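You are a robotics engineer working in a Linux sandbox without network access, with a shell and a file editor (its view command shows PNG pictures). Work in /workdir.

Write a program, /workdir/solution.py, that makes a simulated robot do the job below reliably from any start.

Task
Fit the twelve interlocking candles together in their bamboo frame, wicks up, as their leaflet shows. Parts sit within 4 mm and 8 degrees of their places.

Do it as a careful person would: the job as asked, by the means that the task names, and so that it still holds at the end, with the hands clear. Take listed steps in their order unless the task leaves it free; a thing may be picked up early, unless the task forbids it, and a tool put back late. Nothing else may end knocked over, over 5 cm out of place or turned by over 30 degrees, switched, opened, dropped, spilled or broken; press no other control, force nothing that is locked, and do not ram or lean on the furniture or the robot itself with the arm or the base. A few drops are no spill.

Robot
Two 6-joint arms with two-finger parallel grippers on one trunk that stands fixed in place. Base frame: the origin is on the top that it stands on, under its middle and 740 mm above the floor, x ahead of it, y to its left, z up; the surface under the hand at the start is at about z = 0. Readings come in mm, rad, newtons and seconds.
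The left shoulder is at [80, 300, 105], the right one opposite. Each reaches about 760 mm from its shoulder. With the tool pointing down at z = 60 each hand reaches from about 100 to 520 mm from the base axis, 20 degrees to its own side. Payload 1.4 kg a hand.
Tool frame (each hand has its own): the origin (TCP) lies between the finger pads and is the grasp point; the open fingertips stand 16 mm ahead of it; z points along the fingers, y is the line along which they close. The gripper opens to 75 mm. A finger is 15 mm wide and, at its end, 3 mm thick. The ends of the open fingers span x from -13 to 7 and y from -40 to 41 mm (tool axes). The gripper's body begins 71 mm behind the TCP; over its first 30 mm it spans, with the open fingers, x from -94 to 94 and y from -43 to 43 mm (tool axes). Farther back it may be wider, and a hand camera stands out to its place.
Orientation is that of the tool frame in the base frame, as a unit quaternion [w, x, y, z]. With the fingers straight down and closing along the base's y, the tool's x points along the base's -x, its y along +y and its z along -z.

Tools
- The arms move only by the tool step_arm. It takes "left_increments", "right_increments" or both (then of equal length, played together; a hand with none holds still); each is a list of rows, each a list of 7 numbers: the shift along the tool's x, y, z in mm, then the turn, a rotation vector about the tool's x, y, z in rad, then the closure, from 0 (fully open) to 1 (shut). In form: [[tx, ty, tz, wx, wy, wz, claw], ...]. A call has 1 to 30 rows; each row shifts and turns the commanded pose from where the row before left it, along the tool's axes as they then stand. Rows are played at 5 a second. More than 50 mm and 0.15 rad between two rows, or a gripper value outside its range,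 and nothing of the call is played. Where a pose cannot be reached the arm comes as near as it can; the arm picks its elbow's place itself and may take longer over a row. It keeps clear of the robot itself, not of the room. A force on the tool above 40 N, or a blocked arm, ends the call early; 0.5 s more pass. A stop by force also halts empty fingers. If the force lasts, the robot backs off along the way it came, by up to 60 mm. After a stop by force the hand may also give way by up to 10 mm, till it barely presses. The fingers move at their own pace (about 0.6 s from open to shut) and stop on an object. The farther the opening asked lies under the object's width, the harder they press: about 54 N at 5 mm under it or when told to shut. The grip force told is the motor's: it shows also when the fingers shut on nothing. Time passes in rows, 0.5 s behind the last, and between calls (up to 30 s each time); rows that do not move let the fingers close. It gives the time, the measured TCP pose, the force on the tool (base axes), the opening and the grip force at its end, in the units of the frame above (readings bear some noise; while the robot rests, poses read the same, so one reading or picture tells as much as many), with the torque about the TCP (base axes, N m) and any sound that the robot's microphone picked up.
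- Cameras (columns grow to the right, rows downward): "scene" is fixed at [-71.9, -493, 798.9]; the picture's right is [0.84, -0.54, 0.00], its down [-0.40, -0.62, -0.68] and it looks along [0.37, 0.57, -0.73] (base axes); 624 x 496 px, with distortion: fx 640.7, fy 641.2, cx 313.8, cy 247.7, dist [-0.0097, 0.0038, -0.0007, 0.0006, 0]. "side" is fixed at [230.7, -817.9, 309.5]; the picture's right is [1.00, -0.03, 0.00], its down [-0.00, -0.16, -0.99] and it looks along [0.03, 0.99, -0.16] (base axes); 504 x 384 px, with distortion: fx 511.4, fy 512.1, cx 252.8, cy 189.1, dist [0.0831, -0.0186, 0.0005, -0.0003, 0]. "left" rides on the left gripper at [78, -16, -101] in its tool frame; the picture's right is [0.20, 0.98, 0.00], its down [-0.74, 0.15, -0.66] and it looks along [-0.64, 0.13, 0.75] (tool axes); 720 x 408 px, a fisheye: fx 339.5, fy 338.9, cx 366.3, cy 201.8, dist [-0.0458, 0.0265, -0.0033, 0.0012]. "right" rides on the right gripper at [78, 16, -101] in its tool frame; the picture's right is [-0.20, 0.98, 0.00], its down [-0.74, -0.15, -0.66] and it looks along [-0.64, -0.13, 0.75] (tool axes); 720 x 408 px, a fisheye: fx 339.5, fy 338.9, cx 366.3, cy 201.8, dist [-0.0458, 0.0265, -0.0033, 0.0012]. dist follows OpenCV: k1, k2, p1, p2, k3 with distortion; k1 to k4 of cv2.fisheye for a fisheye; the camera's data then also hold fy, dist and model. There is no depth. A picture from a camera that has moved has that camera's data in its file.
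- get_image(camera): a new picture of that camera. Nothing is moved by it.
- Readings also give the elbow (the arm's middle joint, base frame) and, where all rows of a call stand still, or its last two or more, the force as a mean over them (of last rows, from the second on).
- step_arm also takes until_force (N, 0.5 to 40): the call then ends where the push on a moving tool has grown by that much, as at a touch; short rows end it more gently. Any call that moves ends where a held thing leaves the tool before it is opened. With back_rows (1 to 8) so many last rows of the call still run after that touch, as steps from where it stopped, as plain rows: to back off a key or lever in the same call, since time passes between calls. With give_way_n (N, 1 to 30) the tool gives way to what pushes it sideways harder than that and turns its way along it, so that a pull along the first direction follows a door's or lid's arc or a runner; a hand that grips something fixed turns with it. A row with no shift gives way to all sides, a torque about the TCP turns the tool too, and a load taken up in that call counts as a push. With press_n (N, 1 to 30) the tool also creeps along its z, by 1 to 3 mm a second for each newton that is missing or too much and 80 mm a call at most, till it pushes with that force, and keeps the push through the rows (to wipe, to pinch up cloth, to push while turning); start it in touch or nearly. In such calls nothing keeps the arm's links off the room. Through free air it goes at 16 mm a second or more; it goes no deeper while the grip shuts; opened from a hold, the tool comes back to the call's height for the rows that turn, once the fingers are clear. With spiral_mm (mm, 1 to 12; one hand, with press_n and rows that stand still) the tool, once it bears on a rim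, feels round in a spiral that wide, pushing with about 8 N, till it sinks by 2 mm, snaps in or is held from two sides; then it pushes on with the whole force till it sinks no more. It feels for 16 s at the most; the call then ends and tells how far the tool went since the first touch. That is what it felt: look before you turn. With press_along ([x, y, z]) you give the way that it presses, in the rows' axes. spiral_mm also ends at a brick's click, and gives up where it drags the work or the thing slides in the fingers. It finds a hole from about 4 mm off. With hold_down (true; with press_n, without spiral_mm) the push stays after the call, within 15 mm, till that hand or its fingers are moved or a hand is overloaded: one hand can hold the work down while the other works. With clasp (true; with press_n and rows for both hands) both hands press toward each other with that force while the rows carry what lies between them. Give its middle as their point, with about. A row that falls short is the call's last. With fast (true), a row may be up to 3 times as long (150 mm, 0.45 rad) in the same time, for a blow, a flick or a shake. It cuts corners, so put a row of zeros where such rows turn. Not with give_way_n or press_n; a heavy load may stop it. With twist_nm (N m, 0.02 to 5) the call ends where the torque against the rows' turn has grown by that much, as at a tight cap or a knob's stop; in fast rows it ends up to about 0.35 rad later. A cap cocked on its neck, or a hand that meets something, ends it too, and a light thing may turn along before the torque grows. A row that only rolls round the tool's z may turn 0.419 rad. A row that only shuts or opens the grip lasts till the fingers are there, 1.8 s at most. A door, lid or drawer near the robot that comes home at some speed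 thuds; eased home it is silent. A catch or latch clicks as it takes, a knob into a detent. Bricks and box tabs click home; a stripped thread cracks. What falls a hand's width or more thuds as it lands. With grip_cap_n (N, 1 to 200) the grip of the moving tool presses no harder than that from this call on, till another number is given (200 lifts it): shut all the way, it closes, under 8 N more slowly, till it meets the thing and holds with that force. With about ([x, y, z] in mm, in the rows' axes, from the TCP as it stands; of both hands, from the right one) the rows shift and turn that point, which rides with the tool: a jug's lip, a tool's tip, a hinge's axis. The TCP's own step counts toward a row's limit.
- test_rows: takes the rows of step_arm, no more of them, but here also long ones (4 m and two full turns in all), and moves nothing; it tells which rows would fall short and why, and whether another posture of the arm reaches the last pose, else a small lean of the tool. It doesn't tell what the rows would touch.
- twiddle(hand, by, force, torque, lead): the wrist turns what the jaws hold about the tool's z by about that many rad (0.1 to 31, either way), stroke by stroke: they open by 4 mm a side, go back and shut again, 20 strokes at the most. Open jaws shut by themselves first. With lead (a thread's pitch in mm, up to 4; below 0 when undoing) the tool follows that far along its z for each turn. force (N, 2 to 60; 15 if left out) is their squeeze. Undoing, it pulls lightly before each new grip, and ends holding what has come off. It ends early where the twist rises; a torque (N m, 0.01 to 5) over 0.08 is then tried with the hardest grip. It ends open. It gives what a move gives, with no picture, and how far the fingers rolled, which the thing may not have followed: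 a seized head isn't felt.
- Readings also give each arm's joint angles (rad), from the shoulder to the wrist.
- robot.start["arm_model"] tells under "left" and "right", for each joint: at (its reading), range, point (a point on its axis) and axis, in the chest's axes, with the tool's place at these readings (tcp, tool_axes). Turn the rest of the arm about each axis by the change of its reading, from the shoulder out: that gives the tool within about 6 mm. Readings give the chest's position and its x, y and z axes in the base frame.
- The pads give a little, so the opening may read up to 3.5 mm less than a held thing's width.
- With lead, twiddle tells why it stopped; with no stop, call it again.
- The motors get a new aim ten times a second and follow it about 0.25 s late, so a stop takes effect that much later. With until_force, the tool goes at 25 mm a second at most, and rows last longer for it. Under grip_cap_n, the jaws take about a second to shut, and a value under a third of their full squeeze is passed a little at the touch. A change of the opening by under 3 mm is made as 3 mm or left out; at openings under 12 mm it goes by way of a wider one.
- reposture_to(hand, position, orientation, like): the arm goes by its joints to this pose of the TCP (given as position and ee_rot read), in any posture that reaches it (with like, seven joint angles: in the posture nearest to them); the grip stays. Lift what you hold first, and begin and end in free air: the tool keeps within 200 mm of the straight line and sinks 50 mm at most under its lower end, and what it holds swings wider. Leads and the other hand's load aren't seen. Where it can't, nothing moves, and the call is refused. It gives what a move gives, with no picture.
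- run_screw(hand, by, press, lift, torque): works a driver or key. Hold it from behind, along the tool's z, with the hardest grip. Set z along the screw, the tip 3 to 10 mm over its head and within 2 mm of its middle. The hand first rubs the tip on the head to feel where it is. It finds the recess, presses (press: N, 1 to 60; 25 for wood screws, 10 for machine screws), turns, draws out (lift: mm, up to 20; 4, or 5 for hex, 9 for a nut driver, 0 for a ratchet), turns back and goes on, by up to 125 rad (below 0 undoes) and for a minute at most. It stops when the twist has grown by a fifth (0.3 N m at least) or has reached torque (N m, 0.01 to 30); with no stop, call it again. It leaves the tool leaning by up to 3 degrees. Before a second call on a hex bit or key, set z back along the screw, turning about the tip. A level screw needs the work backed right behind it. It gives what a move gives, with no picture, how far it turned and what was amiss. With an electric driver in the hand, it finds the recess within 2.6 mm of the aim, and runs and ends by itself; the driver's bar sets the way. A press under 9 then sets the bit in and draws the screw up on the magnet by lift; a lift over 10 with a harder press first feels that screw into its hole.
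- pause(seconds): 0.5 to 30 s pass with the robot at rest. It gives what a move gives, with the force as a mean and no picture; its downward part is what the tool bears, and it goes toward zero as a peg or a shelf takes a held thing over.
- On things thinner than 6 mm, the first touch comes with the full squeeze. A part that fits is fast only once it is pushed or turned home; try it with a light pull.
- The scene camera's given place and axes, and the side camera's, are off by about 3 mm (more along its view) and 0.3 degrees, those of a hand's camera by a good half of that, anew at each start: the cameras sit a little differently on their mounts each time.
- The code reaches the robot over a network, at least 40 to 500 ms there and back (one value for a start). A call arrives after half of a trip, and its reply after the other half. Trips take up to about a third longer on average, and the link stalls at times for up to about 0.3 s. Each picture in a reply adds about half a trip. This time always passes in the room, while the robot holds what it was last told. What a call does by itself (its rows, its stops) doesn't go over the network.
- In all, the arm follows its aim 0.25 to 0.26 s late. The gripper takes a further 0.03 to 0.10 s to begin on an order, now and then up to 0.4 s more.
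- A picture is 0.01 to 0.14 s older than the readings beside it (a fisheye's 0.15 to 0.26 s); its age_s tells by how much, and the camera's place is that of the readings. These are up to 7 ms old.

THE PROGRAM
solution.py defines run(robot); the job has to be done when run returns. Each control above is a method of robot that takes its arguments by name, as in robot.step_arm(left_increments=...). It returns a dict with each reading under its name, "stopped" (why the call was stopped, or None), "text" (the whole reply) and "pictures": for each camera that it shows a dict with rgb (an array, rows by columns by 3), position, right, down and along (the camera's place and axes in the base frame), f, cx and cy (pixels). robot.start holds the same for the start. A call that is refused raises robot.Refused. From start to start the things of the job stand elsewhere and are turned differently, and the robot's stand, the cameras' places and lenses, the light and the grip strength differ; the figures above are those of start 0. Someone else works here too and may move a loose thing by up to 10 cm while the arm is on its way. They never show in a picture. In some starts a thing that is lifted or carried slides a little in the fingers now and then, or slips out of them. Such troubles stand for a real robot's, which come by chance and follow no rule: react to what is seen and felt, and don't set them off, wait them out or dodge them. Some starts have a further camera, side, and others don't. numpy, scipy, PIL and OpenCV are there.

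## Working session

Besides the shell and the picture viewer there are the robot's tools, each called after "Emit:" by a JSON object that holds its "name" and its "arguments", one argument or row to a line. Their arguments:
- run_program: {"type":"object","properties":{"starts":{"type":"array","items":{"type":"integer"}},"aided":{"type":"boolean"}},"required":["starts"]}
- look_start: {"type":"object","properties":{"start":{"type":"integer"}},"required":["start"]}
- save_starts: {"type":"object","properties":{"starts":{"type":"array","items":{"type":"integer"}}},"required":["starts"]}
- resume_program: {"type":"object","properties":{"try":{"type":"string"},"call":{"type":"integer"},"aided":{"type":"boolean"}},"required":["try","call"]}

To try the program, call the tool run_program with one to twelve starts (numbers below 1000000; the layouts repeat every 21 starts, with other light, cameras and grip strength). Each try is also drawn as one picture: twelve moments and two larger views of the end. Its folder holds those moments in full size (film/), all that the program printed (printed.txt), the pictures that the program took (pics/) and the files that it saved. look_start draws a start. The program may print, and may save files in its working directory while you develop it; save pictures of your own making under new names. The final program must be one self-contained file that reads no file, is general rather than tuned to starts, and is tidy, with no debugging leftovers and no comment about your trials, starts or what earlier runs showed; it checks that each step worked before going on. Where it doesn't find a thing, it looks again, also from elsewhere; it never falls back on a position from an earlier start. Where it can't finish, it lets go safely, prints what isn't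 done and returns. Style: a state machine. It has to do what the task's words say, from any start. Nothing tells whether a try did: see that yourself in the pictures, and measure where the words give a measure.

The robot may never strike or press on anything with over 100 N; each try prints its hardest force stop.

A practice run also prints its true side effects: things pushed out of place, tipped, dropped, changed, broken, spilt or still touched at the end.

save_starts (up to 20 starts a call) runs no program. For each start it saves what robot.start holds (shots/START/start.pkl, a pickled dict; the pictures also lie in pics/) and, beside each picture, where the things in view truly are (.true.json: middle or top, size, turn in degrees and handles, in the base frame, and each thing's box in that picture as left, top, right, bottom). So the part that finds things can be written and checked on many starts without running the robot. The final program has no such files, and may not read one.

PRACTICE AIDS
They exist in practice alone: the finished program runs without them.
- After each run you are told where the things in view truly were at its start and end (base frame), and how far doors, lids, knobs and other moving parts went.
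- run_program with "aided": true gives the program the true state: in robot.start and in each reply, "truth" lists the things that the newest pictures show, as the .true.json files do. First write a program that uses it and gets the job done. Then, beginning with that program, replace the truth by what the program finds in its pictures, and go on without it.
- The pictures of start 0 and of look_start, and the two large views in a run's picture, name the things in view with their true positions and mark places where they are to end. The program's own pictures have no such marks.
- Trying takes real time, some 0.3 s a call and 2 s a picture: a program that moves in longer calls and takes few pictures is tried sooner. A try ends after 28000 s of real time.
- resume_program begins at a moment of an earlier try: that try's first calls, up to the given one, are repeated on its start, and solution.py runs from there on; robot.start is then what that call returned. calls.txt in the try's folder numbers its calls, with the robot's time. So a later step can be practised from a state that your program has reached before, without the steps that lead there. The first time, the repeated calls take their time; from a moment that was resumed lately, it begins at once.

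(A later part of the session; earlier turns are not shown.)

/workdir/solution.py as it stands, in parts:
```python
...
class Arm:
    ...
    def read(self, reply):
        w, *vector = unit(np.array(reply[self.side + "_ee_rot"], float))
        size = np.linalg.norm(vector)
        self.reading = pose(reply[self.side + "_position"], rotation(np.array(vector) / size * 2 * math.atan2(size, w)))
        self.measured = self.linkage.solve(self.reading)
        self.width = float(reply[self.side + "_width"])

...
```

Emit:
{"name": "run_program", "arguments": {
  "starts": [85,86,90,91,93,96,98],
  "aided": true
}}

```text
start 85: the program ran to its end; ended at 1058 s after 476 calls; force stops 0; side effects: none; picture: runs/028_start85/film.png
truly, at the start (base frame, mm): bamboo candle frame middle [378.0, 168.0, 13.0], turned -37.0 degrees; yellow interlocking candle middle [178.0, 349.0, 17.0], turned -130.0 degrees; white interlocking candle middle [437.0, -34.0, 17.0], turned 9.0 degrees; grey interlocking candle middle [495.0, 408.0, 17.0], turned 89.0 degrees; purple interlocking candle middle [146.0, 147.0, 17.0], turned 120.0 degrees; teal interlocking candle middle [259.0, 15.0, 17.0], turned -106.0 degrees; pink interlocking candle middle [416.0, 377.0, 17.0], turned -14.0 degrees; green interlocking candle middle [283.0, 337.0, 17.0], turned -41.0 degrees; orange interlocking candle middle [231.0, 237.0, 17.0], turned -8.0 degrees; blue interlocking candle middle [10.0, 92.0, 17.0], turned -177.0 degrees; brown interlocking candle middle [326.0, -10.0, 17.0], turned -99.0 degrees; red interlocking candle middle [174.0, 248.0, 17.0], turned -98.0 degrees; black interlocking candle middle [351.0, 425.0, 17.0], turned 1.0 degrees; wick pin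 middle [415.0, -242.0, 64.0], turned 90.0 degrees; corner post middle [390.0, -190.0, 55.0], turned -90.0 degrees; corner post middle [440.0, -190.0, 55.0], turned -90.0 degrees
truly, at the end (base frame, mm): bamboo candle frame middle [378.0, 168.0, 13.0], turned -37.0 degrees; yellow interlocking candle middle [357.0, 221.0, 31.0], turned -37.0 degrees; white interlocking candle middle [389.0, 204.0, 31.0], turned -38.0 degrees; grey interlocking candle middle [409.0, 181.0, 31.0], turned -38.0 degrees; purple interlocking candle middle [433.0, 162.0, 31.0], turned -36.0 degrees; teal interlocking candle middle [335.0, 200.0, 31.0], turned -37.0 degrees; pink interlocking candle middle [359.0, 182.0, 31.0], turned -38.0 degrees; green interlocking candle middle [388.0, 153.0, 31.0], turned -38.0 degrees; orange interlocking candle middle [420.0, 135.0, 31.0], turned -36.0 degrees; blue interlocking candle middle [320.0, 173.0, 31.0], turned -37.0 degrees; brown interlocking candle middle [341.0, 151.0, 31.0], turned -38.0 degrees; red interlocking candle middle [370.0, 129.0, 31.0], turned -37.0 degrees; black interlocking candle middle [402.0, 111.0, 31.0], turned -36.0 degrees; smooth mould wall middle [226.0, -165.0, 48.0], turned -90.0 degrees; smooth mould wall middle [264.0, -165.0, 48.0], turned -90.0 degrees; fluted mould wall middle [302.0, -165.0, 48.0], turned -90.0 degrees
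The grey candle has slipped out of the hand.
The purple candle has slipped out of the hand.
The orange candle has slipped out of the hand.
The blue candle has slipped out of the hand.
The red candle has slipped out of the hand.
All twelve candles stand in the frame.
real 1479 placed 12 | recov:gre@71 s:gre=0/0@77 inspe:gre@77 s:pur=0/0@103 recov:pur@112 s:pur=89/90@121 s:pur=180/180@138 s:pur=90/90@156 s:pur=0/0@174 inspe:pur@174 recov:ora@260 s:ora=69/69@267 inspe:ora@280 recov:blu@330 s:blu=0/0@336 inspe:blu@336 p:bro=0.6 recov:red@393 s:red=0/0@399 inspe:red@399 p:yel=-0.2 inspe:bla@452 p:tea=-0.1 inspe:tea@468

start 86: the program ran to its end; ended at 1328 s after 551 calls; force stops 0; side effects: none; picture: runs/028_start86/film.png
truly, at the start (base frame, mm): bamboo candle frame middle [331.0, 105.0, 13.0], turned -92.0 degrees; yellow interlocking candle middle [148.0, 39.0, 17.0], turned -40.0 degrees; white interlocking candle middle [482.0, -111.0, 17.0], turned -46.0 degrees; grey interlocking candle middle [433.0, 341.0, 17.0], turned 63.0 degrees; purple interlocking candle middle [268.0, -24.0, 17.0], turned -169.0 degrees; teal interlocking candle middle [389.0, -77.0, 17.0], turned 154.0 degrees; pink interlocking candle middle [129.0, 140.0, 17.0], turned -79.0 degrees; green interlocking candle middle [449.0, 87.0, 17.0], turned -109.0 degrees; orange interlocking candle middle [563.0, -184.0, 17.0], turned 46.0 degrees; blue interlocking candle middle [144.0, -147.0, 17.0], turned -170.0 degrees; brown interlocking candle middle [380.0, -144.0, 17.0], turned 168.0 degrees; red interlocking candle middle [422.0, 242.0, 17.0], turned 26.0 degrees; black interlocking candle middle [240.0, 287.0, 17.0], turned 173.0 degrees; corner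 post middle [390.0, -290.0, 55.0], turned -90.0 degrees; corner post middle [440.0, -290.0, 55.0], turned -90.0 degrees; corner post middle [390.0, -240.0, 55.0], turned -90.0 degrees
truly, at the end (base frame, mm): bamboo candle frame middle [331.0, 106.0, 13.0], turned -92.0 degrees; yellow interlocking candle middle [364.0, 153.0, 31.0], turned -92.0 degrees; white interlocking candle middle [368.0, 115.0, 31.0], turned -92.0 degrees; grey interlocking candle middle [361.0, 85.0, 31.0], turned -92.0 degrees; purple interlocking candle middle [360.0, 55.0, 31.0], turned -92.0 degrees; teal interlocking candle middle [334.0, 160.0, 31.0], turned -93.0 degrees; pink interlocking candle middle [333.0, 128.0, 31.0], turned -93.0 degrees; green interlocking candle middle [326.0, 86.0, 31.0], turned -93.0 degrees; orange interlocking candle middle [329.0, 51.0, 31.0], turned -92.0 degrees; blue interlocking candle middle [303.0, 156.0, 31.0], turned -92.0 degrees; brown interlocking candle middle [297.0, 124.0, 31.0], turned -93.0 degrees; red interlocking candle middle [295.0, 88.0, 31.0], turned -92.0 degrees; black interlocking candle middle [299.0, 52.0, 31.0], turned -92.0 degrees; smooth mould wall middle [226.0, -265.0, 48.0], turned -90.0 degrees; smooth mould wall middle [264.0, -265.0, 48.0], turned -90.0 degrees; fluted mould wall middle [302.0, -265.0, 48.0], turned -90.0 degrees
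The yellow candle has slipped out of the hand.
The white candle has slipped out of the hand.
The grey candle has slipped out of the hand.
The purple candle has slipped out of the hand.
The teal candle has slipped out of the hand.
The pink candle has slipped out of the hand.
The brown candle has slipped out of the hand.
All twelve candles stand in the frame.
real 1722 placed 12 | recov:yel@33 s:yel=1/0@39 recov:whi@81 s:whi=0/0@87 inspe:whi@87 recov:gre@123 s:gre=90/90@129 s:gre=90/90@146 s:gre=0/0@163 inspe:gre@163 recov:pur@194 s:pur=90/90@201 s:pur=0/0@217 inspe:pur@217 recov:tea@251 s:tea=1/0@257 inspe:tea@270 recov:pin@304 s:pin=24/23@310 inspe:pin@326 recov:bro@430 s:bro=0/0@436 inspe:bro@436 p:bla=0.5 inspe:bla@505 p:bro=0.3 s:gre=3/0@523 p:gre=0.1 inspe:gre@530 p:gre=0.1 inspe:gre@546

start 90: the program ran to its end; ended at 1160 s after 515 calls; force stops 0; side effects: none; picture: runs/028_start90/film.png
truly, at the start (base frame, mm): bamboo candle frame middle [414.0, 91.0, 13.0], turned -81.0 degrees; yellow interlocking candle middle [261.0, -21.0, 17.0], turned -179.0 degrees; white interlocking candle middle [271.0, 118.0, 17.0], turned -15.0 degrees; grey interlocking candle middle [194.0, 97.0, 17.0], turned 52.0 degrees; purple interlocking candle middle [354.0, -61.0, 17.0], turned -53.0 degrees; teal interlocking candle middle [157.0, -22.0, 17.0], turned 173.0 degrees; pink interlocking candle middle [353.0, 252.0, 17.0], turned 68.0 degrees; green interlocking candle middle [439.0, 376.0, 17.0], turned 122.0 degrees; orange interlocking candle middle [472.0, -71.0, 17.0], turned 90.0 degrees; blue interlocking candle middle [235.0, -116.0, 17.0], turned 132.0 degrees; brown interlocking candle middle [291.0, 47.0, 17.0], turned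 152.0 degrees; red interlocking candle middle [210.0, 327.0, 17.0], turned -17.0 degrees; black interlocking candle middle [443.0, 266.0, 17.0], turned -28.0 degrees; corner post middle [390.0, -290.0, 55.0], turned -90.0 degrees; corner post middle [440.0, -290.0, 55.0], turned -90.0 degrees; corner post middle [390.0, -240.0, 55.0], turned -90.0 degrees
truly, at the end (base frame, mm): bamboo candle frame middle [414.0, 91.0, 13.0], turned -81.0 degrees; yellow interlocking candle middle [436.0, 142.0, 31.0], turned -81.0 degrees; white interlocking candle middle [446.0, 108.0, 31.0], turned -81.0 degrees; grey interlocking candle middle [446.0, 78.0, 31.0], turned -81.0 degrees; purple interlocking candle middle [451.0, 47.0, 31.0], turned -81.0 degrees; teal interlocking candle middle [405.0, 143.0, 31.0], turned -80.0 degrees; pink interlocking candle middle [409.0, 113.0, 31.0], turned -80.0 degrees; green interlocking candle middle [411.0, 72.0, 31.0], turned -81.0 degrees; orange interlocking candle middle [422.0, 37.0, 31.0], turned -80.0 degrees; blue interlocking candle middle [376.0, 132.0, 31.0], turned -81.0 degrees; brown interlocking candle middle [375.0, 102.0, 31.0], turned -81.0 degrees; red interlocking candle middle [381.0, 67.0, 31.0], turned -81.0 degrees; black interlocking candle middle [392.0, 32.0, 31.0], turned -81.0 degrees; smooth mould wall middle [226.0, -265.0, 48.0], turned -90.0 degrees; smooth mould wall middle [264.0, -265.0, 48.0], turned -90.0 degrees; fluted mould wall middle [302.0, -265.0, 48.0], turned -90.0 degrees
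The white candle has slipped out of the hand.
The grey candle has slipped out of the hand.
The purple candle has slipped out of the hand.
The green candle has slipped out of the hand.
The blue candle has slipped out of the hand.
The black candle has slipped out of the hand.
All twelve candles stand in the frame.
real 1591 placed 12 | recov:whi@53 s:whi=1/0@59 inspe:whi@71 recov:gre@104 s:gre=90/90@113 s:gre=0/0@131 inspe:gre@131 recov:pur@162 s:pur=0/0@168 inspe:pur@168 recov:gre@250 s:gre=0/0@256 inspe:gre@268 recov:blu@338 s:blu=90/90@344 inspe:blu@358 p:bro=0.1 recov:bla@432 s:bla=1/0@442 inspe:bla@455 p:bla=0.1 inspe:bla@487 p:gre=0.5 s:tea=1/0@505 p:tea=-0.2 inspe:tea@512

start 91: the program ran to its end; ended at 1442 s after 630 calls; force stops 0; side effects: none; picture: runs/028_start91/film.png
truly, at the start (base frame, mm): bamboo candle frame middle [386.0, -1.0, 13.0], turned 174.0 degrees; yellow interlocking candle middle [205.0, 313.0, 17.0], turned 153.0 degrees; white interlocking candle middle [247.0, -48.0, 17.0], turned 89.0 degrees; grey interlocking candle middle [307.0, 358.0, 17.0], turned -169.0 degrees; purple interlocking candle middle [280.0, 243.0, 17.0], turned -92.0 degrees; teal interlocking candle middle [145.0, -108.0, 17.0], turned -154.0 degrees; pink interlocking candle middle [351.0, 186.0, 17.0], turned 98.0 degrees; green interlocking candle middle [398.0, 337.0, 17.0], turned 33.0 degrees; orange interlocking candle middle [173.0, 222.0, 17.0], turned -72.0 degrees; blue interlocking candle middle [257.0, -147.0, 17.0], turned -92.0 degrees; brown interlocking candle middle [95.0, 83.0, 17.0], turned -10.0 degrees; red interlocking candle middle [178.0, 79.0, 17.0], turned 35.0 degrees; black interlocking candle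 middle [380.0, 259.0, 17.0], turned -158.0 degrees; corner post middle [390.0, -290.0, 55.0], turned -90.0 degrees; corner post middle [440.0, -290.0, 55.0], turned -90.0 degrees; corner post middle [390.0, -240.0, 55.0], turned -90.0 degrees
truly, at the end (base frame, mm): bamboo candle frame middle [386.0, -1.0, 13.0], turned 174.0 degrees; yellow interlocking candle middle [431.0, -36.0, 31.0], turned 174.0 degrees; white interlocking candle middle [395.0, -38.0, 31.0], turned 173.0 degrees; grey interlocking candle middle [364.0, -29.0, 31.0], turned 173.0 degrees; purple interlocking candle middle [334.0, -26.0, 31.0], turned 174.0 degrees; teal interlocking candle middle [439.0, -6.0, 31.0], turned 174.0 degrees; pink interlocking candle middle [409.0, -3.0, 31.0], turned 173.0 degrees; green interlocking candle middle [368.0, 7.0, 31.0], turned 174.0 degrees; orange interlocking candle middle [332.0, 5.0, 31.0], turned 174.0 degrees; blue interlocking candle middle [437.0, 24.0, 31.0], turned 174.0 degrees; brown interlocking candle middle [408.0, 33.0, 31.0], turned 174.0 degrees; red interlocking candle middle [371.0, 37.0, 31.0], turned 174.0 degrees; black interlocking candle middle [335.0, 35.0, 31.0], turned 174.0 degrees; smooth mould wall middle [226.0, -265.0, 48.0], turned -90.0 degrees; smooth mould wall middle [264.0, -265.0, 48.0], turned -90.0 degrees; fluted mould wall middle [302.0, -265.0, 48.0], turned -90.0 degrees
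The purple candle has slipped out of the hand.
The teal candle has slipped out of the hand.
The green candle has slipped out of the hand.
The orange candle has slipped out of the hand.
A step ended early: Stopped('left hand out of reach, approached as far as the arm can')
The red candle has slipped out of the hand.
All twelve candles stand in the frame.
real 1889 placed 12 | recov:pur@104 s:pur=90/90@111 slide@119 s:pur=180/180@127 s:pur=90/90@145 s:pur=0/0@163 inspe:pur@163 slide@174 put_a:pur@174 recov:tea@207 s:tea=31/31@214 inspe:tea@226 back_:pin@260 put_a:pin@263 inspe:pin@269 recov:gre@310 s:gre=90/90@316 s:gre=0/0@332 inspe:gre@332 recov:ora@365 s:ora=90/90@371 s:ora=90/90@387 s:ora=0/0@403 inspe:ora@403 p:gre=1.4 s:gre=2/0@425 p:gre=1.1 s:pur=1/0@434 p:pur=1.5 recov:bro@496 p:bro=2.8 recov:red@536 s:red=90/90@542 s:red=0/0@559 inspe:red@559 p:bla=0.7 inspe:bla@604 regri:bro@613 p:bro=0.8 inspe:bro@625

start 93: the program ran to its end; ended at 1162 s after 492 calls; force stops 0; side effects: none; picture: runs/028_start93/film.png
truly, at the start (base frame, mm): bamboo candle frame middle [295.0, 115.0, 13.0], turned -80.0 degrees; yellow interlocking candle middle [358.0, 279.0, 17.0], turned 94.0 degrees; white interlocking candle middle [558.0, -74.0, 17.0], turned -113.0 degrees; grey interlocking candle middle [477.0, 66.0, 17.0], turned 10.0 degrees; purple interlocking candle middle [224.0, -105.0, 17.0], turned -112.0 degrees; teal interlocking candle middle [315.0, -104.0, 17.0], turned -99.0 degrees; pink interlocking candle middle [255.0, 342.0, 17.0], turned -11.0 degrees; green interlocking candle middle [421.0, 360.0, 17.0], turned 1.0 degrees; orange interlocking candle middle [132.0, -49.0, 17.0], turned -64.0 degrees; blue interlocking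 candle middle [131.0, 46.0, 17.0], turned 13.0 degrees; brown interlocking candle middle [450.0, -4.0, 17.0], turned 25.0 degrees; red interlocking candle middle [254.0, 251.0, 17.0], turned 2.0 degrees; black interlocking candle middle [357.0, 447.0, 17.0], turned -23.0 degrees; corner post middle [390.0, -240.0, 55.0], turned -90.0 degrees; wick pin middle [415.0, -292.0, 64.0], turned 90.0 degrees; corner post middle [440.0, -240.0, 55.0], turned -90.0 degrees
truly, at the end (base frame, mm): bamboo candle frame middle [295.0, 115.0, 13.0], turned -80.0 degrees; yellow interlocking candle middle [317.0, 168.0, 31.0], turned -79.0 degrees; white interlocking candle middle [329.0, 134.0, 31.0], turned -80.0 degrees; grey interlocking candle middle [329.0, 103.0, 31.0], turned -80.0 degrees; purple interlocking candle middle [334.0, 73.0, 31.0], turned -80.0 degrees; teal interlocking candle middle [286.0, 168.0, 31.0], turned -79.0 degrees; pink interlocking candle middle [292.0, 138.0, 31.0], turned -79.0 degrees; green interlocking candle middle [294.0, 97.0, 31.0], turned -81.0 degrees; orange interlocking candle middle [306.0, 63.0, 31.0], turned -81.0 degrees; blue interlocking candle middle [256.0, 158.0, 31.0], turned -79.0 degrees; brown interlocking candle middle [257.0, 127.0, 31.0], turned -80.0 degrees; red interlocking candle middle [264.0, 93.0, 31.0], turned -80.0 degrees; black interlocking candle middle [275.0, 58.0, 31.0], turned -78.0 degrees; smooth mould wall middle [226.0, -215.0, 48.0], turned -90.0 degrees; smooth mould wall middle [264.0, -215.0, 48.0], turned -90.0 degrees; fluted mould wall middle [302.0, -215.0, 48.0], turned -90.0 degrees
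The yellow candle has slipped out of the hand.
The purple candle has slipped out of the hand.
The teal candle has slipped out of the hand.
The green candle has slipped out of the hand.
The orange candle has slipped out of the hand.
The blue candle has slipped out of the hand.
All twelve candles stand in the frame.
real 1568 placed 12 | recov:yel@33 s:yel=90/90@39 s:yel=0/0@57 recov:pur@127 s:pur=90/90@133 s:pur=0/0@151 inspe:pur@151 recov:tea@182 s:tea=90/90@188 s:tea=0/0@205 inspe:tea@205 recov:gre@256 s:gre=90/90@262 s:gre=0/0@281 inspe:gre@281 recov:ora@311 s:ora=0/0@318 inspe:ora@318 recov:blu@348 s:blu=0/0@354 inspe:blu@354 p:blu=0.5 inspe:bla@452 p:bro=0.7 inspe:bro@468 p:gre=0.6 inspe:gre@484

start 96: the program ran to its end; ended at 1249 s after 551 calls; force stops 0; side effects: none; picture: runs/028_start96/film.png
truly, at the start (base frame, mm): bamboo candle frame middle [320.0, 90.0, 13.0], turned -90.0 degrees; yellow interlocking candle middle [331.0, 343.0, 17.0], turned -164.0 degrees; white interlocking candle middle [179.0, 106.0, 17.0], turned -131.0 degrees; grey interlocking candle middle [444.0, 296.0, 17.0], turned 24.0 degrees; purple interlocking candle middle [350.0, 222.0, 17.0], turned 112.0 degrees; teal interlocking candle middle [438.0, -31.0, 17.0], turned -13.0 degrees; pink interlocking candle middle [233.0, 221.0, 17.0], turned 108.0 degrees; green interlocking candle middle [497.0, 390.0, 17.0], turned 8.0 degrees; orange interlocking candle middle [136.0, -34.0, 17.0], turned -175.0 degrees; blue interlocking candle middle [322.0, -96.0, 17.0], turned -118.0 degrees; brown interlocking candle middle [472.0, 137.0, 17.0], turned 24.0 degrees; red interlocking candle middle [303.0, 409.0, 17.0], turned 2.0 degrees;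 black interlocking candle middle [222.0, 363.0, 17.0], turned 26.0 degrees; corner post middle [390.0, -290.0, 55.0], turned -90.0 degrees; corner post middle [440.0, -290.0, 55.0], turned -90.0 degrees; corner post middle [390.0, -240.0, 55.0], turned -90.0 degrees
truly, at the end (base frame, mm): bamboo candle frame middle [320.0, 90.0, 13.0], turned -90.0 degrees; yellow interlocking candle middle [351.0, 137.0, 31.0], turned -90.0 degrees; white interlocking candle middle [356.0, 101.0, 31.0], turned -92.0 degrees; grey interlocking candle middle [349.0, 71.0, 31.0], turned -91.0 degrees; purple interlocking candle middle [349.0, 41.0, 31.0], turned -91.0 degrees; teal interlocking candle middle [320.0, 143.0, 31.0], turned -90.0 degrees; pink interlocking candle middle [321.0, 113.0, 31.0], turned -90.0 degrees; green interlocking candle middle [314.0, 71.0, 31.0], turned -91.0 degrees; orange interlocking candle middle [319.0, 35.0, 31.0], turned -90.0 degrees; blue interlocking candle middle [289.0, 138.0, 31.0], turned -90.0 degrees; brown interlocking candle middle [283.0, 107.0, 31.0], turned -90.0 degrees; red interlocking candle middle [283.0, 71.0, 31.0], turned -90.0 degrees; black interlocking candle middle [289.0, 36.0, 31.0], turned -90.0 degrees; smooth mould wall middle [226.0, -265.0, 48.0], turned -90.0 degrees; smooth mould wall middle [264.0, -265.0, 48.0], turned -90.0 degrees; fluted mould wall middle [302.0, -265.0, 48.0], turned -90.0 degrees
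The teal candle has slipped out of the hand.
The green candle has slipped out of the hand.
The blue candle has slipped out of the hand.
The brown candle has slipped out of the hand.
The red candle has slipped out of the hand.
The black candle has slipped out of the hand.
All twelve candles stand in the frame.
real 1652 placed 12 | recov:tea@125 s:tea=0/0@131 inspe:tea@131 slide@178 recov:gre@191 s:gre=0/0@197 inspe:gre@197 recov:blu@251 s:blu=180/180@257 s:blu=90/90@275 s:blu=0/0@292 inspe:blu@292 p:gre=0.7 s:yel=0/0@312 p:yel=0.1 recov:bro@346 s:bro=0/0@353 inspe:bro@368 p:gre=1.0 p:bro=0.5 recov:red@431 s:red=0/0@438 inspe:red@451 recov:bla@497 s:bla=0/0@503 inspe:bla@515 p:bla=1.0 inspe:bla@546

start 98: the program ran to its end; ended at 1326 s after 542 calls; force stops 0; side effects: none; picture: runs/028_start98/film.png
truly, at the start (base frame, mm): bamboo candle frame middle [369.0, 79.0, 13.0], turned -26.0 degrees; yellow interlocking candle middle [247.0, 265.0, 17.0], turned 158.0 degrees; white interlocking candle middle [330.0, -109.0, 17.0], turned 141.0 degrees; grey interlocking candle middle [472.0, 271.0, 17.0], turned 102.0 degrees; purple interlocking candle middle [186.0, -82.0, 17.0], turned 24.0 degrees; teal interlocking candle middle [325.0, -173.0, 17.0], turned -82.0 degrees; pink interlocking candle middle [376.0, 248.0, 17.0], turned 174.0 degrees; green interlocking candle middle [446.0, 364.0, 17.0], turned -169.0 degrees; orange interlocking candle middle [192.0, 178.0, 17.0], turned 60.0 degrees; blue interlocking candle middle [426.0, -104.0, 17.0], turned 17.0 degrees; brown interlocking candle middle [129.0, 81.0, 17.0], turned -65.0 degrees; red interlocking candle middle [152.0, 337.0, 17.0], turned -110.0 degrees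; black interlocking candle middle [349.0, 397.0, 17.0], turned 50.0 degrees; corner post middle [390.0, -290.0, 55.0], turned -90.0 degrees; corner post middle [440.0, -290.0, 55.0], turned -90.0 degrees; corner post middle [390.0, -240.0, 55.0], turned -90.0 degrees
truly, at the end (base frame, mm): bamboo candle frame middle [369.0, 79.0, 13.0], turned -26.0 degrees; yellow interlocking candle middle [338.0, 128.0, 31.0], turned -26.0 degrees; white interlocking candle middle [372.0, 117.0, 31.0], turned -26.0 degrees; grey interlocking candle middle [397.0, 98.0, 31.0], turned -26.0 degrees; purple interlocking candle middle [426.0, 84.0, 31.0], turned -27.0 degrees; teal interlocking candle middle [319.0, 102.0, 31.0], turned -26.0 degrees; pink interlocking candle middle [346.0, 89.0, 31.0], turned -26.0 degrees; green interlocking candle middle [382.0, 66.0, 31.0], turned -26.0 degrees; orange interlocking candle middle [416.0, 55.0, 31.0], turned -27.0 degrees; blue interlocking candle middle [310.0, 72.0, 31.0], turned -26.0 degrees; brown interlocking candle middle [335.0, 55.0, 31.0], turned -26.0 degrees; red interlocking candle middle [368.0, 39.0, 31.0], turned -27.0 degrees; black interlocking candle middle [403.0, 28.0, 31.0], turned -27.0 degrees; smooth mould wall middle [226.0, -265.0, 48.0], turned -90.0 degrees; smooth mould wall middle [264.0, -265.0, 48.0], turned -90.0 degrees; fluted mould wall middle [302.0, -265.0, 48.0], turned -90.0 degrees
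The grey candle has slipped out of the hand.
The purple candle has slipped out of the hand.
The pink candle has slipped out of the hand.
The orange candle has slipped out of the hand.
The red candle has slipped out of the hand.
The black candle has slipped out of the hand.
All twelve candles stand in the frame.
real 1693 placed 12 | slide@54 recov:gre@75 s:gre=0/0@81 inspe:gre@81 recov:pur@115 s:pur=90/90@121 s:pur=90/90@138 s:pur=90/90@155 inspe:pur@169 recov:pin@239 s:pin=0/0@245 inspe:pin@245 recov:ora@294 s:ora=0/0@300 inspe:ora@300 slide@329 put_a:blu@329 p:bro=0.1 recov:red@404 s:red=1/0@410 inspe:red@422 recov:bla@469 s:bla=1/0@475 inspe:bla@490 inspe:bla@521 p:gre=-0.2 inspe:gre@537
```

```bash
cd /workdir; cat src/[a-y]_*.py > solution.py; python3 -m py_compile solution.py; awk 'length>120{print FILENAME": "FNR}' solution.py; python3 - <<'E'
import ast,re,collections
s=open('solution.py').read(); t=ast.parse(s); words=collections.Counter(re.findall(r'[A-Za-z_]\w*',s))
defs=[n.name for n in ast.walk(t) if isinstance(n,(ast.FunctionDef,ast.ClassDef))]+[x.id for n in ast.walk(t) if isinstance(n,ast.Assign) for tg in n.targets for x in ast.walk(tg) if isinstance(x,ast.Name)]+[x.attr for n in ast.walk(t) if isinstance(n,ast.Assign) for tg in n.targets for x in ast.walk(tg) if isinstance(x,ast.Attribute)]
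print('once:',sorted({d for d in defs if words[d]<2}))
for f in ast.walk(t):
    if isinstance(f,ast.FunctionDef):
        st={x.id for x in ast.walk(f) if isinstance(x,ast.Name) and isinstance(x.ctx,ast.Store)}|{a.arg for a in f.args.args}; ld={x.id for x in ast.walk(f) if isinstance(x,ast.Name) and isinstance(x.ctx,ast.Load)}
        u=st-ld-{'_','self'}
        if u: print(f.name,u)
print(len(s.splitlines()),[l for l in s.splitlines() if 'print(' in l or 'open(' in l or 'truth' in l])
E
grep -n -i -e 'start [0-9]' -e trial -e 'run [0-9]' -e debug solution.py; diff v/final_v1.py solution.py | grep -c '^[<>]'; sed -n '/    def push(self, candle/,/return step/p;/def choose(self):/,/return self.approach/p' solution.py
```

```text
once: ['dilate']
edge_points {'eye'}
2432 ['                print(f"A step ended early: {trouble!r}")', '            print(f"Not done ({self.failure}). Not in the frame: {\', \'.join(missing)}.")', '            print("All twelve candles stand in the frame.")', '            print(f"The {self.candle.name} candle has slipped out of the hand.")']
278
    def push(self, candle, side, arm, stance):
        """Pushes a side of a placed candle a step toward its seat. Tells whether no further step is due."""
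        self.use(arm)
        self.go(arm.reach(raised(self.world.bulge(candle, side)[1] @ stance, PUSH_RISE)), 0.0)
        if candle.name not in self.look()[1]:
            return True
        out, before = self.world.bulge(candle, side)
        step, tool = np.clip(out + 3, 0, PUSH_STEP), before @ stance
        self.hover(tool, PUSH_RISE)
        if arm.glide(tool, steps(PUSH_RISE, 0, 5)) < 4:
            depths = [*steps(0, PUSH_GAP + step, 1.5), PUSH_GAP + step, step]
            arm.follow([before @ pose((-depth, 0, 0)) @ stance for depth in depths])
            self.world.allow_for_push(before[:3, 0], step)
        self.rise(PUSH_RISE)
        self.hover(tool, PUSH_RISE)
        self.look()
        return step < PUSH_STEP
    def choose(self):
        """Takes up a lost or tumbled candle, or else the leaflet's next, and plans the hand and the grip for it."""
        self.map_room()
        due = [self.world.candles[name] for name in ORDER if name not in self.world.placed]
        if self.failure or not (due or self.doubted):
            return self.finish
        astray = [candle for candle in due if candle.pose is None] + [candle for candle in due if candle.tumbled]
        if self.doubted and not astray and self.world.frame.pose is not None:
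            return self.inspect
        self.candle, self.plan = (astray + due + self.doubted)[0], None
        self.count("take", 20)
        if self.candle.pose is None or self.world.frame.pose is None:
            return self.search
        if self.is_cramped and not astray:
            return self.square_up
        plan = self.planner.choose(self.candle, self.arm)
        if plan is None:
            self.count("plan for", 3)
            self.planner.failed.clear()
            self.lose(self.candle, self.candle.middle(), self.candle.tumbled)
            return self.search
        self.use(plan.arm)
        self.candle, self.plan = plan.candle, plan
        return self.approach
```

```bash
cd /workdir && cat src/[a-y]_*.py > /tmp/chk.py && cmp /tmp/chk.py solution.py && cp solution.py v/final_v2.py && wc -l solution.py && python3 -c "import ast;ast.parse(open('solution.py').read())" && cat t52.py && tail -5 ends.txt
```

```text
2432 solution.py
# end offsets from the told end places (ends.txt)
from dev import *
for l in open('ends.txt'):
    a,b=l.split('|'); n,*f=map(int,a.split()); c=np.array(b.split(),float).reshape(12,3)
    if sys.argv[1:] and n<int(sys.argv[1]): continue
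    T=true_bodies([dict(name='bamboo candle',centre=[f[0],f[1],13],yaw=f[2])]+[dict(name=k+' candle',centre=[x,y,31],yaw=w) for k,(x,y,w) in zip(ORDER,c)])
    D=[inverse(T['frame'].pose@slot(k))@T[k].pose for k in ORDER]; e=np.array([np.linalg.norm(d[:2,3]) for d in D]); w=np.array([abs(yaw_of(d))/DEG for d in D])
    print(n,'layout',n%21,'worst %.1f mm (%s) mean %.1f, worst turn %.0f deg'%(e.max(),ORDER[e.argmax()],e.mean(),w.max()))
113 409 78 -80 | 429 130 -80 441 96 -79 442 65 -79 448 35 -80 399 129 -80 404 100 -80 407 59 -79 419 25 -79 370 119 -80 370 89 -80 376 54 -80 388 20 -79
114 295 115 -80 | 316 168 -79 328 134 -79 328 103 -80 333 73 -79 285 167 -80 291 138 -80 293 96 -80 304 62 -80 256 157 -80 257 127 -80 263 91 -80 274 57 -79
115 332 106 -87 | 362 155 -87 368 119 -87 364 89 -87 365 59 -87 331 159 -90 332 128 -89 328 87 -89 334 51 -88 300 153 -87 295 122 -87 297 86 -88 304 51 -88
117 320 90 -90 | 351 137 -92 355 102 -92 350 72 -91 349 41 -90 321 143 -92 320 113 -92 314 72 -91 319 35 -90 289 139 -91 283 108 -90 283 72 -91 288 36 -90
118 343 86 -91 | 374 133 -92 378 97 -92 372 67 -91 373 36 -89 344 140 -92 343 108 -92 337 68 -92 341 31 -91 313 136 -91 307 105 -93 306 69 -92 311 33 -92
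```

Emit:
{"name": "run_program", "arguments": {
  "starts": [119,120,121,122,123,124,125]
}}

```text
start 119: the program ran to its end; ended at 1041 s after 435 calls; force stops 0; side effects: none; picture: runs/029_start119/film.png
truly, at the start (base frame, mm): bamboo candle frame middle [369.0, 79.0, 13.0], turned -26.0 degrees; yellow interlocking candle middle [247.0, 265.0, 17.0], turned 158.0 degrees; white interlocking candle middle [330.0, -109.0, 17.0], turned 141.0 degrees; grey interlocking candle middle [472.0, 271.0, 17.0], turned 102.0 degrees; purple interlocking candle middle [186.0, -82.0, 17.0], turned 24.0 degrees; teal interlocking candle middle [325.0, -173.0, 17.0], turned -82.0 degrees; pink interlocking candle middle [376.0, 248.0, 17.0], turned 174.0 degrees; green interlocking candle middle [446.0, 364.0, 17.0], turned -169.0 degrees; orange interlocking candle middle [192.0, 178.0, 17.0], turned 60.0 degrees; blue interlocking candle middle [426.0, -104.0, 17.0], turned 17.0 degrees; brown interlocking candle middle [129.0, 81.0, 17.0], turned -65.0 degrees; red interlocking candle middle [152.0, 337.0, 17.0], turned -110.0 degrees; black interlocking candle middle [349.0, 397.0, 17.0], turned 50.0 degrees; corner post middle [390.0, -290.0, 55.0], turned -90.0 degrees; corner post middle [440.0, -290.0, 55.0], turned -90.0 degrees; corner post middle [390.0, -240.0, 55.0], turned -90.0 degrees
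truly, at the end (base frame, mm): bamboo candle frame middle [369.0, 79.0, 13.0], turned -26.0 degrees; yellow interlocking candle middle [338.0, 127.0, 31.0], turned -26.0 degrees; white interlocking candle middle [372.0, 116.0, 31.0], turned -26.0 degrees; grey interlocking candle middle [397.0, 98.0, 31.0], turned -27.0 degrees; purple interlocking candle middle [425.0, 84.0, 31.0], turned -27.0 degrees; teal interlocking candle middle [320.0, 102.0, 31.0], turned -26.0 degrees; pink interlocking candle middle [347.0, 88.0, 31.0], turned -26.0 degrees; green interlocking candle middle [382.0, 66.0, 31.0], turned -26.0 degrees; orange interlocking candle middle [416.0, 55.0, 31.0], turned -26.0 degrees; blue interlocking candle middle [311.0, 72.0, 31.0], turned -26.0 degrees; brown interlocking candle middle [335.0, 54.0, 31.0], turned -26.0 degrees; red interlocking candle middle [368.0, 39.0, 31.0], turned -26.0 degrees; black interlocking candle middle [403.0, 28.0, 31.0], turned -26.0 degrees; smooth mould wall middle [226.0, -265.0, 48.0], turned -90.0 degrees; smooth mould wall middle [264.0, -265.0, 48.0], turned -90.0 degrees; fluted mould wall middle [302.0, -265.0, 48.0], turned -90.0 degrees
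All twelve candles stand in the frame.

start 120: the program ran to its end; ended at 623 s after 305 calls; force stops 0; side effects: none; picture: runs/029_start120/film.png
truly, at the start (base frame, mm): bamboo candle frame middle [311.0, 157.0, 13.0], turned 172.0 degrees; yellow interlocking candle middle [171.0, 210.0, 17.0], turned 92.0 degrees; white interlocking candle middle [568.0, -21.0, 17.0], turned -138.0 degrees; grey interlocking candle middle [450.0, 338.0, 17.0], turned -66.0 degrees; purple interlocking candle middle [144.0, 140.0, 17.0], turned 119.0 degrees; teal interlocking candle middle [45.0, 122.0, 17.0], turned -43.0 degrees; pink interlocking candle middle [282.0, 434.0, 17.0], turned -72.0 degrees; green interlocking candle middle [408.0, 419.0, 17.0], turned -145.0 degrees; orange interlocking candle middle [416.0, 2.0, 17.0], turned 56.0 degrees; blue interlocking candle middle [282.0, -19.0, 17.0], turned -27.0 degrees; brown interlocking candle middle [450.0, 207.0, 17.0], turned -139.0 degrees; red interlocking candle middle [149.0, 341.0, 17.0], turned -160.0 degrees; black interlocking candle middle [384.0, 287.0, 17.0], turned 89.0 degrees; wick pin middle [415.0, -242.0, 64.0], turned 90.0 degrees; corner post middle [390.0, -190.0, 55.0], turned -90.0 degrees; corner post middle [440.0, -190.0, 55.0], turned -90.0 degrees
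truly, at the end (base frame, mm): bamboo candle frame middle [311.0, 157.0, 13.0], turned 172.0 degrees; yellow interlocking candle middle [355.0, 120.0, 31.0], turned 171.0 degrees; white interlocking candle middle [319.0, 119.0, 31.0], turned 172.0 degrees; grey interlocking candle middle [289.0, 128.0, 31.0], turned 171.0 degrees; purple interlocking candle middle [258.0, 132.0, 31.0], turned 172.0 degrees; teal interlocking candle middle [365.0, 149.0, 31.0], turned 172.0 degrees; pink interlocking candle middle [335.0, 152.0, 31.0], turned 172.0 degrees; green interlocking candle middle [294.0, 164.0, 31.0], turned 172.0 degrees; orange interlocking candle middle [257.0, 163.0, 31.0], turned 172.0 degrees; blue interlocking candle middle [364.0, 179.0, 31.0], turned 171.0 degrees; brown interlocking candle middle [335.0, 188.0, 31.0], turned 171.0 degrees; red interlocking candle middle [298.0, 194.0, 31.0], turned 172.0 degrees; black interlocking candle middle [261.0, 194.0, 31.0], turned 172.0 degrees; smooth mould wall middle [226.0, -165.0, 48.0], turned -90.0 degrees; smooth mould wall middle [264.0, -165.0, 48.0], turned -90.0 degrees; fluted mould wall middle [302.0, -165.0, 48.0], turned -90.0 degrees
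All twelve candles stand in the frame.

start 121: the program ran to its end; ended at 871 s after 380 calls; force stops 0; side effects: none; picture: runs/029_start121/film.png
truly, at the start (base frame, mm): bamboo candle frame middle [276.0, 58.0, 13.0], turned -179.0 degrees; yellow interlocking candle middle [107.0, 78.0, 17.0], turned 120.0 degrees; white interlocking candle middle [398.0, -51.0, 17.0], turned 21.0 degrees; grey interlocking candle middle [429.0, 326.0, 17.0], turned -67.0 degrees; purple interlocking candle middle [443.0, 39.0, 17.0], turned 144.0 degrees; teal interlocking candle middle [383.0, -139.0, 17.0], turned -59.0 degrees; pink interlocking candle middle [385.0, 202.0, 17.0], turned -5.0 degrees; green interlocking candle middle [319.0, 332.0, 17.0], turned -118.0 degrees; orange interlocking candle middle [142.0, -4.0, 17.0], turned 15.0 degrees; blue interlocking candle middle [110.0, -148.0, 17.0], turned 21.0 degrees; brown interlocking candle middle [271.0, 169.0, 17.0], turned 63.0 degrees; red interlocking candle middle [234.0, 392.0, 17.0], turned -160.0 degrees; black interlocking candle middle [212.0, 321.0, 17.0], turned 84.0 degrees; corner post middle [390.0, -290.0, 55.0], turned -90.0 degrees; corner post middle [440.0, -290.0, 55.0], turned -90.0 degrees; corner post middle [390.0, -240.0, 55.0], turned -90.0 degrees
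truly, at the end (base frame, mm): bamboo candle frame middle [276.0, 58.0, 13.0], turned -179.0 degrees; yellow interlocking candle middle [323.0, 29.0, 31.0], turned -179.0 degrees; white interlocking candle middle [288.0, 23.0, 31.0], turned -179.0 degrees; grey interlocking candle middle [258.0, 27.0, 31.0], turned -178.0 degrees; purple interlocking candle middle [228.0, 26.0, 31.0], turned -178.0 degrees; teal interlocking candle middle [328.0, 59.0, 31.0], turned -179.0 degrees; pink interlocking candle middle [298.0, 59.0, 31.0], turned -179.0 degrees; green interlocking candle middle [257.0, 63.0, 31.0], turned -179.0 degrees; orange interlocking candle middle [221.0, 57.0, 31.0], turned -179.0 degrees; blue interlocking candle middle [322.0, 89.0, 31.0], turned -179.0 degrees; brown interlocking candle middle [292.0, 94.0, 31.0], turned -179.0 degrees; red interlocking candle middle [257.0, 94.0, 31.0], turned -179.0 degrees; black interlocking candle middle [221.0, 88.0, 31.0], turned -179.0 degrees; smooth mould wall middle [226.0, -265.0, 48.0], turned -90.0 degrees; smooth mould wall middle [264.0, -265.0, 48.0], turned -90.0 degrees; fluted mould wall middle [302.0, -265.0, 48.0], turned -90.0 degrees
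A step ended early: Stopped('stopped in row 4 (left hand): the held thing left the tool; the commanded pose is now the measured one')
The green candle has slipped out of the hand.
All twelve candles stand in the frame.

start 122: the program ran to its end; ended at 794 s after 381 calls; force stops 0; side effects: none; picture: runs/029_start122/film.png
truly, at the start (base frame, mm): bamboo candle frame middle [324.0, 84.0, 13.0], turned -90.0 degrees; yellow interlocking candle middle [380.0, 228.0, 17.0], turned -55.0 degrees; white interlocking candle middle [405.0, -131.0, 17.0], turned 52.0 degrees; grey interlocking candle middle [446.0, 14.0, 17.0], turned -32.0 degrees; purple interlocking candle middle [269.0, -79.0, 17.0], turned 63.0 degrees; teal interlocking candle middle [265.0, -149.0, 17.0], turned 12.0 degrees; pink interlocking candle middle [95.0, 106.0, 17.0], turned 78.0 degrees; green interlocking candle middle [213.0, 225.0, 17.0], turned 141.0 degrees; orange interlocking candle middle [515.0, -169.0, 17.0], turned 24.0 degrees; blue interlocking candle middle [140.0, -26.0, 17.0], turned 83.0 degrees; brown interlocking candle middle [435.0, -61.0, 17.0], turned -53.0 degrees; red interlocking candle middle [235.0, 340.0, 17.0], turned 10.0 degrees; black interlocking candle middle [177.0, 114.0, 17.0], turned 77.0 degrees; corner post middle [390.0, -290.0, 55.0], turned -90.0 degrees; corner post middle [440.0, -290.0, 55.0], turned -90.0 degrees; corner post middle [390.0, -240.0, 55.0], turned -90.0 degrees
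truly, at the end (base frame, mm): bamboo candle frame middle [324.0, 84.0, 13.0], turned -90.0 degrees; yellow interlocking candle middle [355.0, 130.0, 31.0], turned -91.0 degrees; white interlocking candle middle [359.0, 95.0, 31.0], turned -91.0 degrees; grey interlocking candle middle [353.0, 65.0, 31.0], turned -91.0 degrees; purple interlocking candle middle [354.0, 34.0, 31.0], turned -91.0 degrees; teal interlocking candle middle [325.0, 137.0, 31.0], turned -92.0 degrees; pink interlocking candle middle [324.0, 106.0, 31.0], turned -91.0 degrees; green interlocking candle middle [318.0, 65.0, 31.0], turned -91.0 degrees; orange interlocking candle middle [324.0, 29.0, 31.0], turned -91.0 degrees; blue interlocking candle middle [294.0, 133.0, 31.0], turned -90.0 degrees; brown interlocking candle middle [288.0, 101.0, 31.0], turned -92.0 degrees; red interlocking candle middle [288.0, 66.0, 31.0], turned -91.0 degrees; black interlocking candle middle [293.0, 30.0, 31.0], turned -91.0 degrees; smooth mould wall middle [226.0, -265.0, 48.0], turned -90.0 degrees; smooth mould wall middle [264.0, -265.0, 48.0], turned -90.0 degrees; fluted mould wall middle [302.0, -265.0, 48.0], turned -90.0 degrees
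A step ended early: Stopped('stopped in row 5 (left hand): the held thing left the tool; the commanded pose is now the measured one')
The grey candle has slipped out of the hand.
All twelve candles stand in the frame.

start 123: the program ran to its end; ended at 558 s after 295 calls; force stops 0; side effects: none; picture: runs/029_start123/film.png
truly, at the start (base frame, mm): bamboo candle frame middle [352.0, 5.0, 13.0], turned -174.0 degrees; yellow interlocking candle middle [242.0, 241.0, 17.0], turned -82.0 degrees; white interlocking candle middle [91.0, -100.0, 17.0], turned -49.0 degrees; grey interlocking candle middle [136.0, 166.0, 17.0], turned -127.0 degrees; purple interlocking candle middle [142.0, 43.0, 17.0], turned 148.0 degrees; teal interlocking candle middle [393.0, -152.0, 17.0], turned 141.0 degrees; pink interlocking candle middle [243.0, 142.0, 17.0], turned -99.0 degrees; green interlocking candle middle [447.0, 300.0, 17.0], turned -126.0 degrees; orange interlocking candle middle [258.0, -147.0, 17.0], turned 147.0 degrees; blue interlocking candle middle [499.0, -145.0, 17.0], turned -163.0 degrees; brown interlocking candle middle [421.0, 142.0, 17.0], turned 151.0 degrees; red interlocking candle middle [356.0, 227.0, 17.0], turned 116.0 degrees; black interlocking candle middle [171.0, -32.0, 17.0], turned -103.0 degrees; corner post middle [390.0, -290.0, 55.0], turned -90.0 degrees; corner post middle [440.0, -290.0, 55.0], turned -90.0 degrees; corner post middle [390.0, -240.0, 55.0], turned -90.0 degrees
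truly, at the end (base frame, mm): bamboo candle frame middle [352.0, 5.0, 13.0], turned -174.0 degrees; yellow interlocking candle middle [404.0, -21.0, 31.0], turned -174.0 degrees; white interlocking candle middle [369.0, -30.0, 31.0], turned -174.0 degrees; grey interlocking candle middle [337.0, -28.0, 31.0], turned -174.0 degrees; purple interlocking candle middle [307.0, -31.0, 31.0], turned -175.0 degrees; teal interlocking candle middle [405.0, 9.0, 31.0], turned -174.0 degrees; pink interlocking candle middle [375.0, 6.0, 31.0], turned -174.0 degrees; green interlocking candle middle [333.0, 7.0, 31.0], turned -174.0 degrees; orange interlocking candle middle [298.0, -2.0, 31.0], turned -175.0 degrees; blue interlocking candle middle [396.0, 39.0, 31.0], turned -174.0 degrees; brown interlocking candle middle [366.0, 41.0, 31.0], turned -174.0 degrees; red interlocking candle middle [330.0, 37.0, 31.0], turned -174.0 degrees; black interlocking candle middle [295.0, 29.0, 31.0], turned -175.0 degrees; smooth mould wall middle [226.0, -265.0, 48.0], turned -90.0 degrees; smooth mould wall middle [264.0, -265.0, 48.0], turned -90.0 degrees; fluted mould wall middle [302.0, -265.0, 48.0], turned -90.0 degrees
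All twelve candles stand in the frame.

start 124: the program ran to its end; ended at 647 s after 331 calls; force stops 0; side effects: none; picture: runs/029_start124/film.png
truly, at the start (base frame, mm): bamboo candle frame middle [303.0, 100.0, 13.0], turned -96.0 degrees; yellow interlocking candle middle [154.0, 135.0, 17.0], turned -93.0 degrees; white interlocking candle middle [253.0, -95.0, 17.0], turned -5.0 degrees; grey interlocking candle middle [233.0, 327.0, 17.0], turned -84.0 degrees; purple interlocking candle middle [170.0, 10.0, 17.0], turned -141.0 degrees; teal interlocking candle middle [111.0, -97.0, 17.0], turned -101.0 degrees; pink interlocking candle middle [443.0, 69.0, 17.0], turned 124.0 degrees; green interlocking candle middle [61.0, 127.0, 17.0], turned -106.0 degrees; orange interlocking candle middle [471.0, -14.0, 17.0], turned -168.0 degrees; blue interlocking candle middle [91.0, 29.0, 17.0], turned -53.0 degrees; brown interlocking candle middle [380.0, -54.0, 17.0], turned -43.0 degrees; red interlocking candle middle [373.0, 268.0, 17.0], turned -75.0 degrees; black interlocking candle middle [226.0, 261.0, 17.0], turned 8.0 degrees; corner post middle [390.0, -290.0, 55.0], turned -90.0 degrees; corner post middle [440.0, -290.0, 55.0], turned -90.0 degrees; corner post middle [390.0, -240.0, 55.0], turned -90.0 degrees
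truly, at the end (base frame, mm): bamboo candle frame middle [303.0, 100.0, 13.0], turned -96.0 degrees; yellow interlocking candle middle [339.0, 145.0, 31.0], turned -96.0 degrees; white interlocking candle middle [341.0, 109.0, 31.0], turned -96.0 degrees; grey interlocking candle middle [332.0, 79.0, 31.0], turned -98.0 degrees; purple interlocking candle middle [328.0, 48.0, 31.0], turned -97.0 degrees; teal interlocking candle middle [310.0, 153.0, 31.0], turned -96.0 degrees; pink interlocking candle middle [307.0, 123.0, 31.0], turned -96.0 degrees; green interlocking candle middle [297.0, 83.0, 31.0], turned -96.0 degrees; orange interlocking candle middle [297.0, 46.0, 31.0], turned -98.0 degrees; blue interlocking candle middle [278.0, 152.0, 31.0], turned -96.0 degrees; brown interlocking candle middle [270.0, 122.0, 31.0], turned -96.0 degrees; red interlocking candle middle [266.0, 86.0, 31.0], turned -96.0 degrees; black interlocking candle middle [267.0, 50.0, 31.0], turned -96.0 degrees; smooth mould wall middle [226.0, -265.0, 48.0], turned -90.0 degrees; smooth mould wall middle [264.0, -265.0, 48.0], turned -90.0 degrees; fluted mould wall middle [302.0, -265.0, 48.0], turned -90.0 degrees
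All twelve candles stand in the frame.

start 125: the program ran to its end; ended at 635 s after 312 calls; force stops 0; side effects: none; picture: runs/029_start125/film.png
truly, at the start (base frame, mm): bamboo candle frame middle [395.0, 76.0, 13.0], turned 66.0 degrees; yellow interlocking candle middle [330.0, 349.0, 17.0], turned -87.0 degrees; white interlocking candle middle [196.0, -99.0, 17.0], turned -73.0 degrees; grey interlocking candle middle [228.0, 207.0, 17.0], turned -170.0 degrees; purple interlocking candle middle [448.0, -138.0, 17.0], turned 12.0 degrees; teal interlocking candle middle [221.0, -168.0, 17.0], turned 64.0 degrees; pink interlocking candle middle [126.0, 171.0, 17.0], turned -173.0 degrees; green interlocking candle middle [209.0, 120.0, 17.0], turned 142.0 degrees; orange interlocking candle middle [379.0, 280.0, 17.0], turned 72.0 degrees; blue interlocking candle middle [187.0, 33.0, 17.0], turned 115.0 degrees; brown interlocking candle middle [25.0, -111.0, 17.0], turned -156.0 degrees; red interlocking candle middle [175.0, 352.0, 17.0], turned 44.0 degrees; black interlocking candle middle [235.0, 277.0, 17.0], turned -111.0 degrees; corner post middle [390.0, -290.0, 55.0], turned -90.0 degrees; corner post middle [440.0, -290.0, 55.0], turned -90.0 degrees; corner post middle [390.0, -240.0, 55.0], turned -90.0 degrees
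truly, at the end (base frame, mm): bamboo candle frame middle [395.0, 76.0, 13.0], turned 66.0 degrees; yellow interlocking candle middle [347.0, 44.0, 31.0], turned 66.0 degrees; white interlocking candle middle [357.0, 80.0, 31.0], turned 66.0 degrees; grey interlocking candle middle [374.0, 105.0, 31.0], turned 66.0 degrees; purple interlocking candle middle [385.0, 133.0, 31.0], turned 66.0 degrees; teal interlocking candle middle [372.0, 27.0, 31.0], turned 66.0 degrees; pink interlocking candle middle [385.0, 55.0, 31.0], turned 66.0 degrees; green interlocking candle middle [406.0, 91.0, 31.0], turned 66.0 degrees; orange interlocking candle middle [415.0, 126.0, 31.0], turned 66.0 degrees; blue interlocking candle middle [402.0, 19.0, 31.0], turned 66.0 degrees; brown interlocking candle middle [420.0, 45.0, 31.0], turned 66.0 degrees; red interlocking candle middle [434.0, 78.0, 31.0], turned 65.0 degrees; black interlocking candle middle [444.0, 113.0, 31.0], turned 65.0 degrees; smooth mould wall middle [226.0, -265.0, 48.0], turned -90.0 degrees; smooth mould wall middle [264.0, -265.0, 48.0], turned -90.0 degrees; fluted mould wall middle [302.0, -265.0, 48.0], turned -90.0 degrees
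All twelve candles stand in the frame.
```

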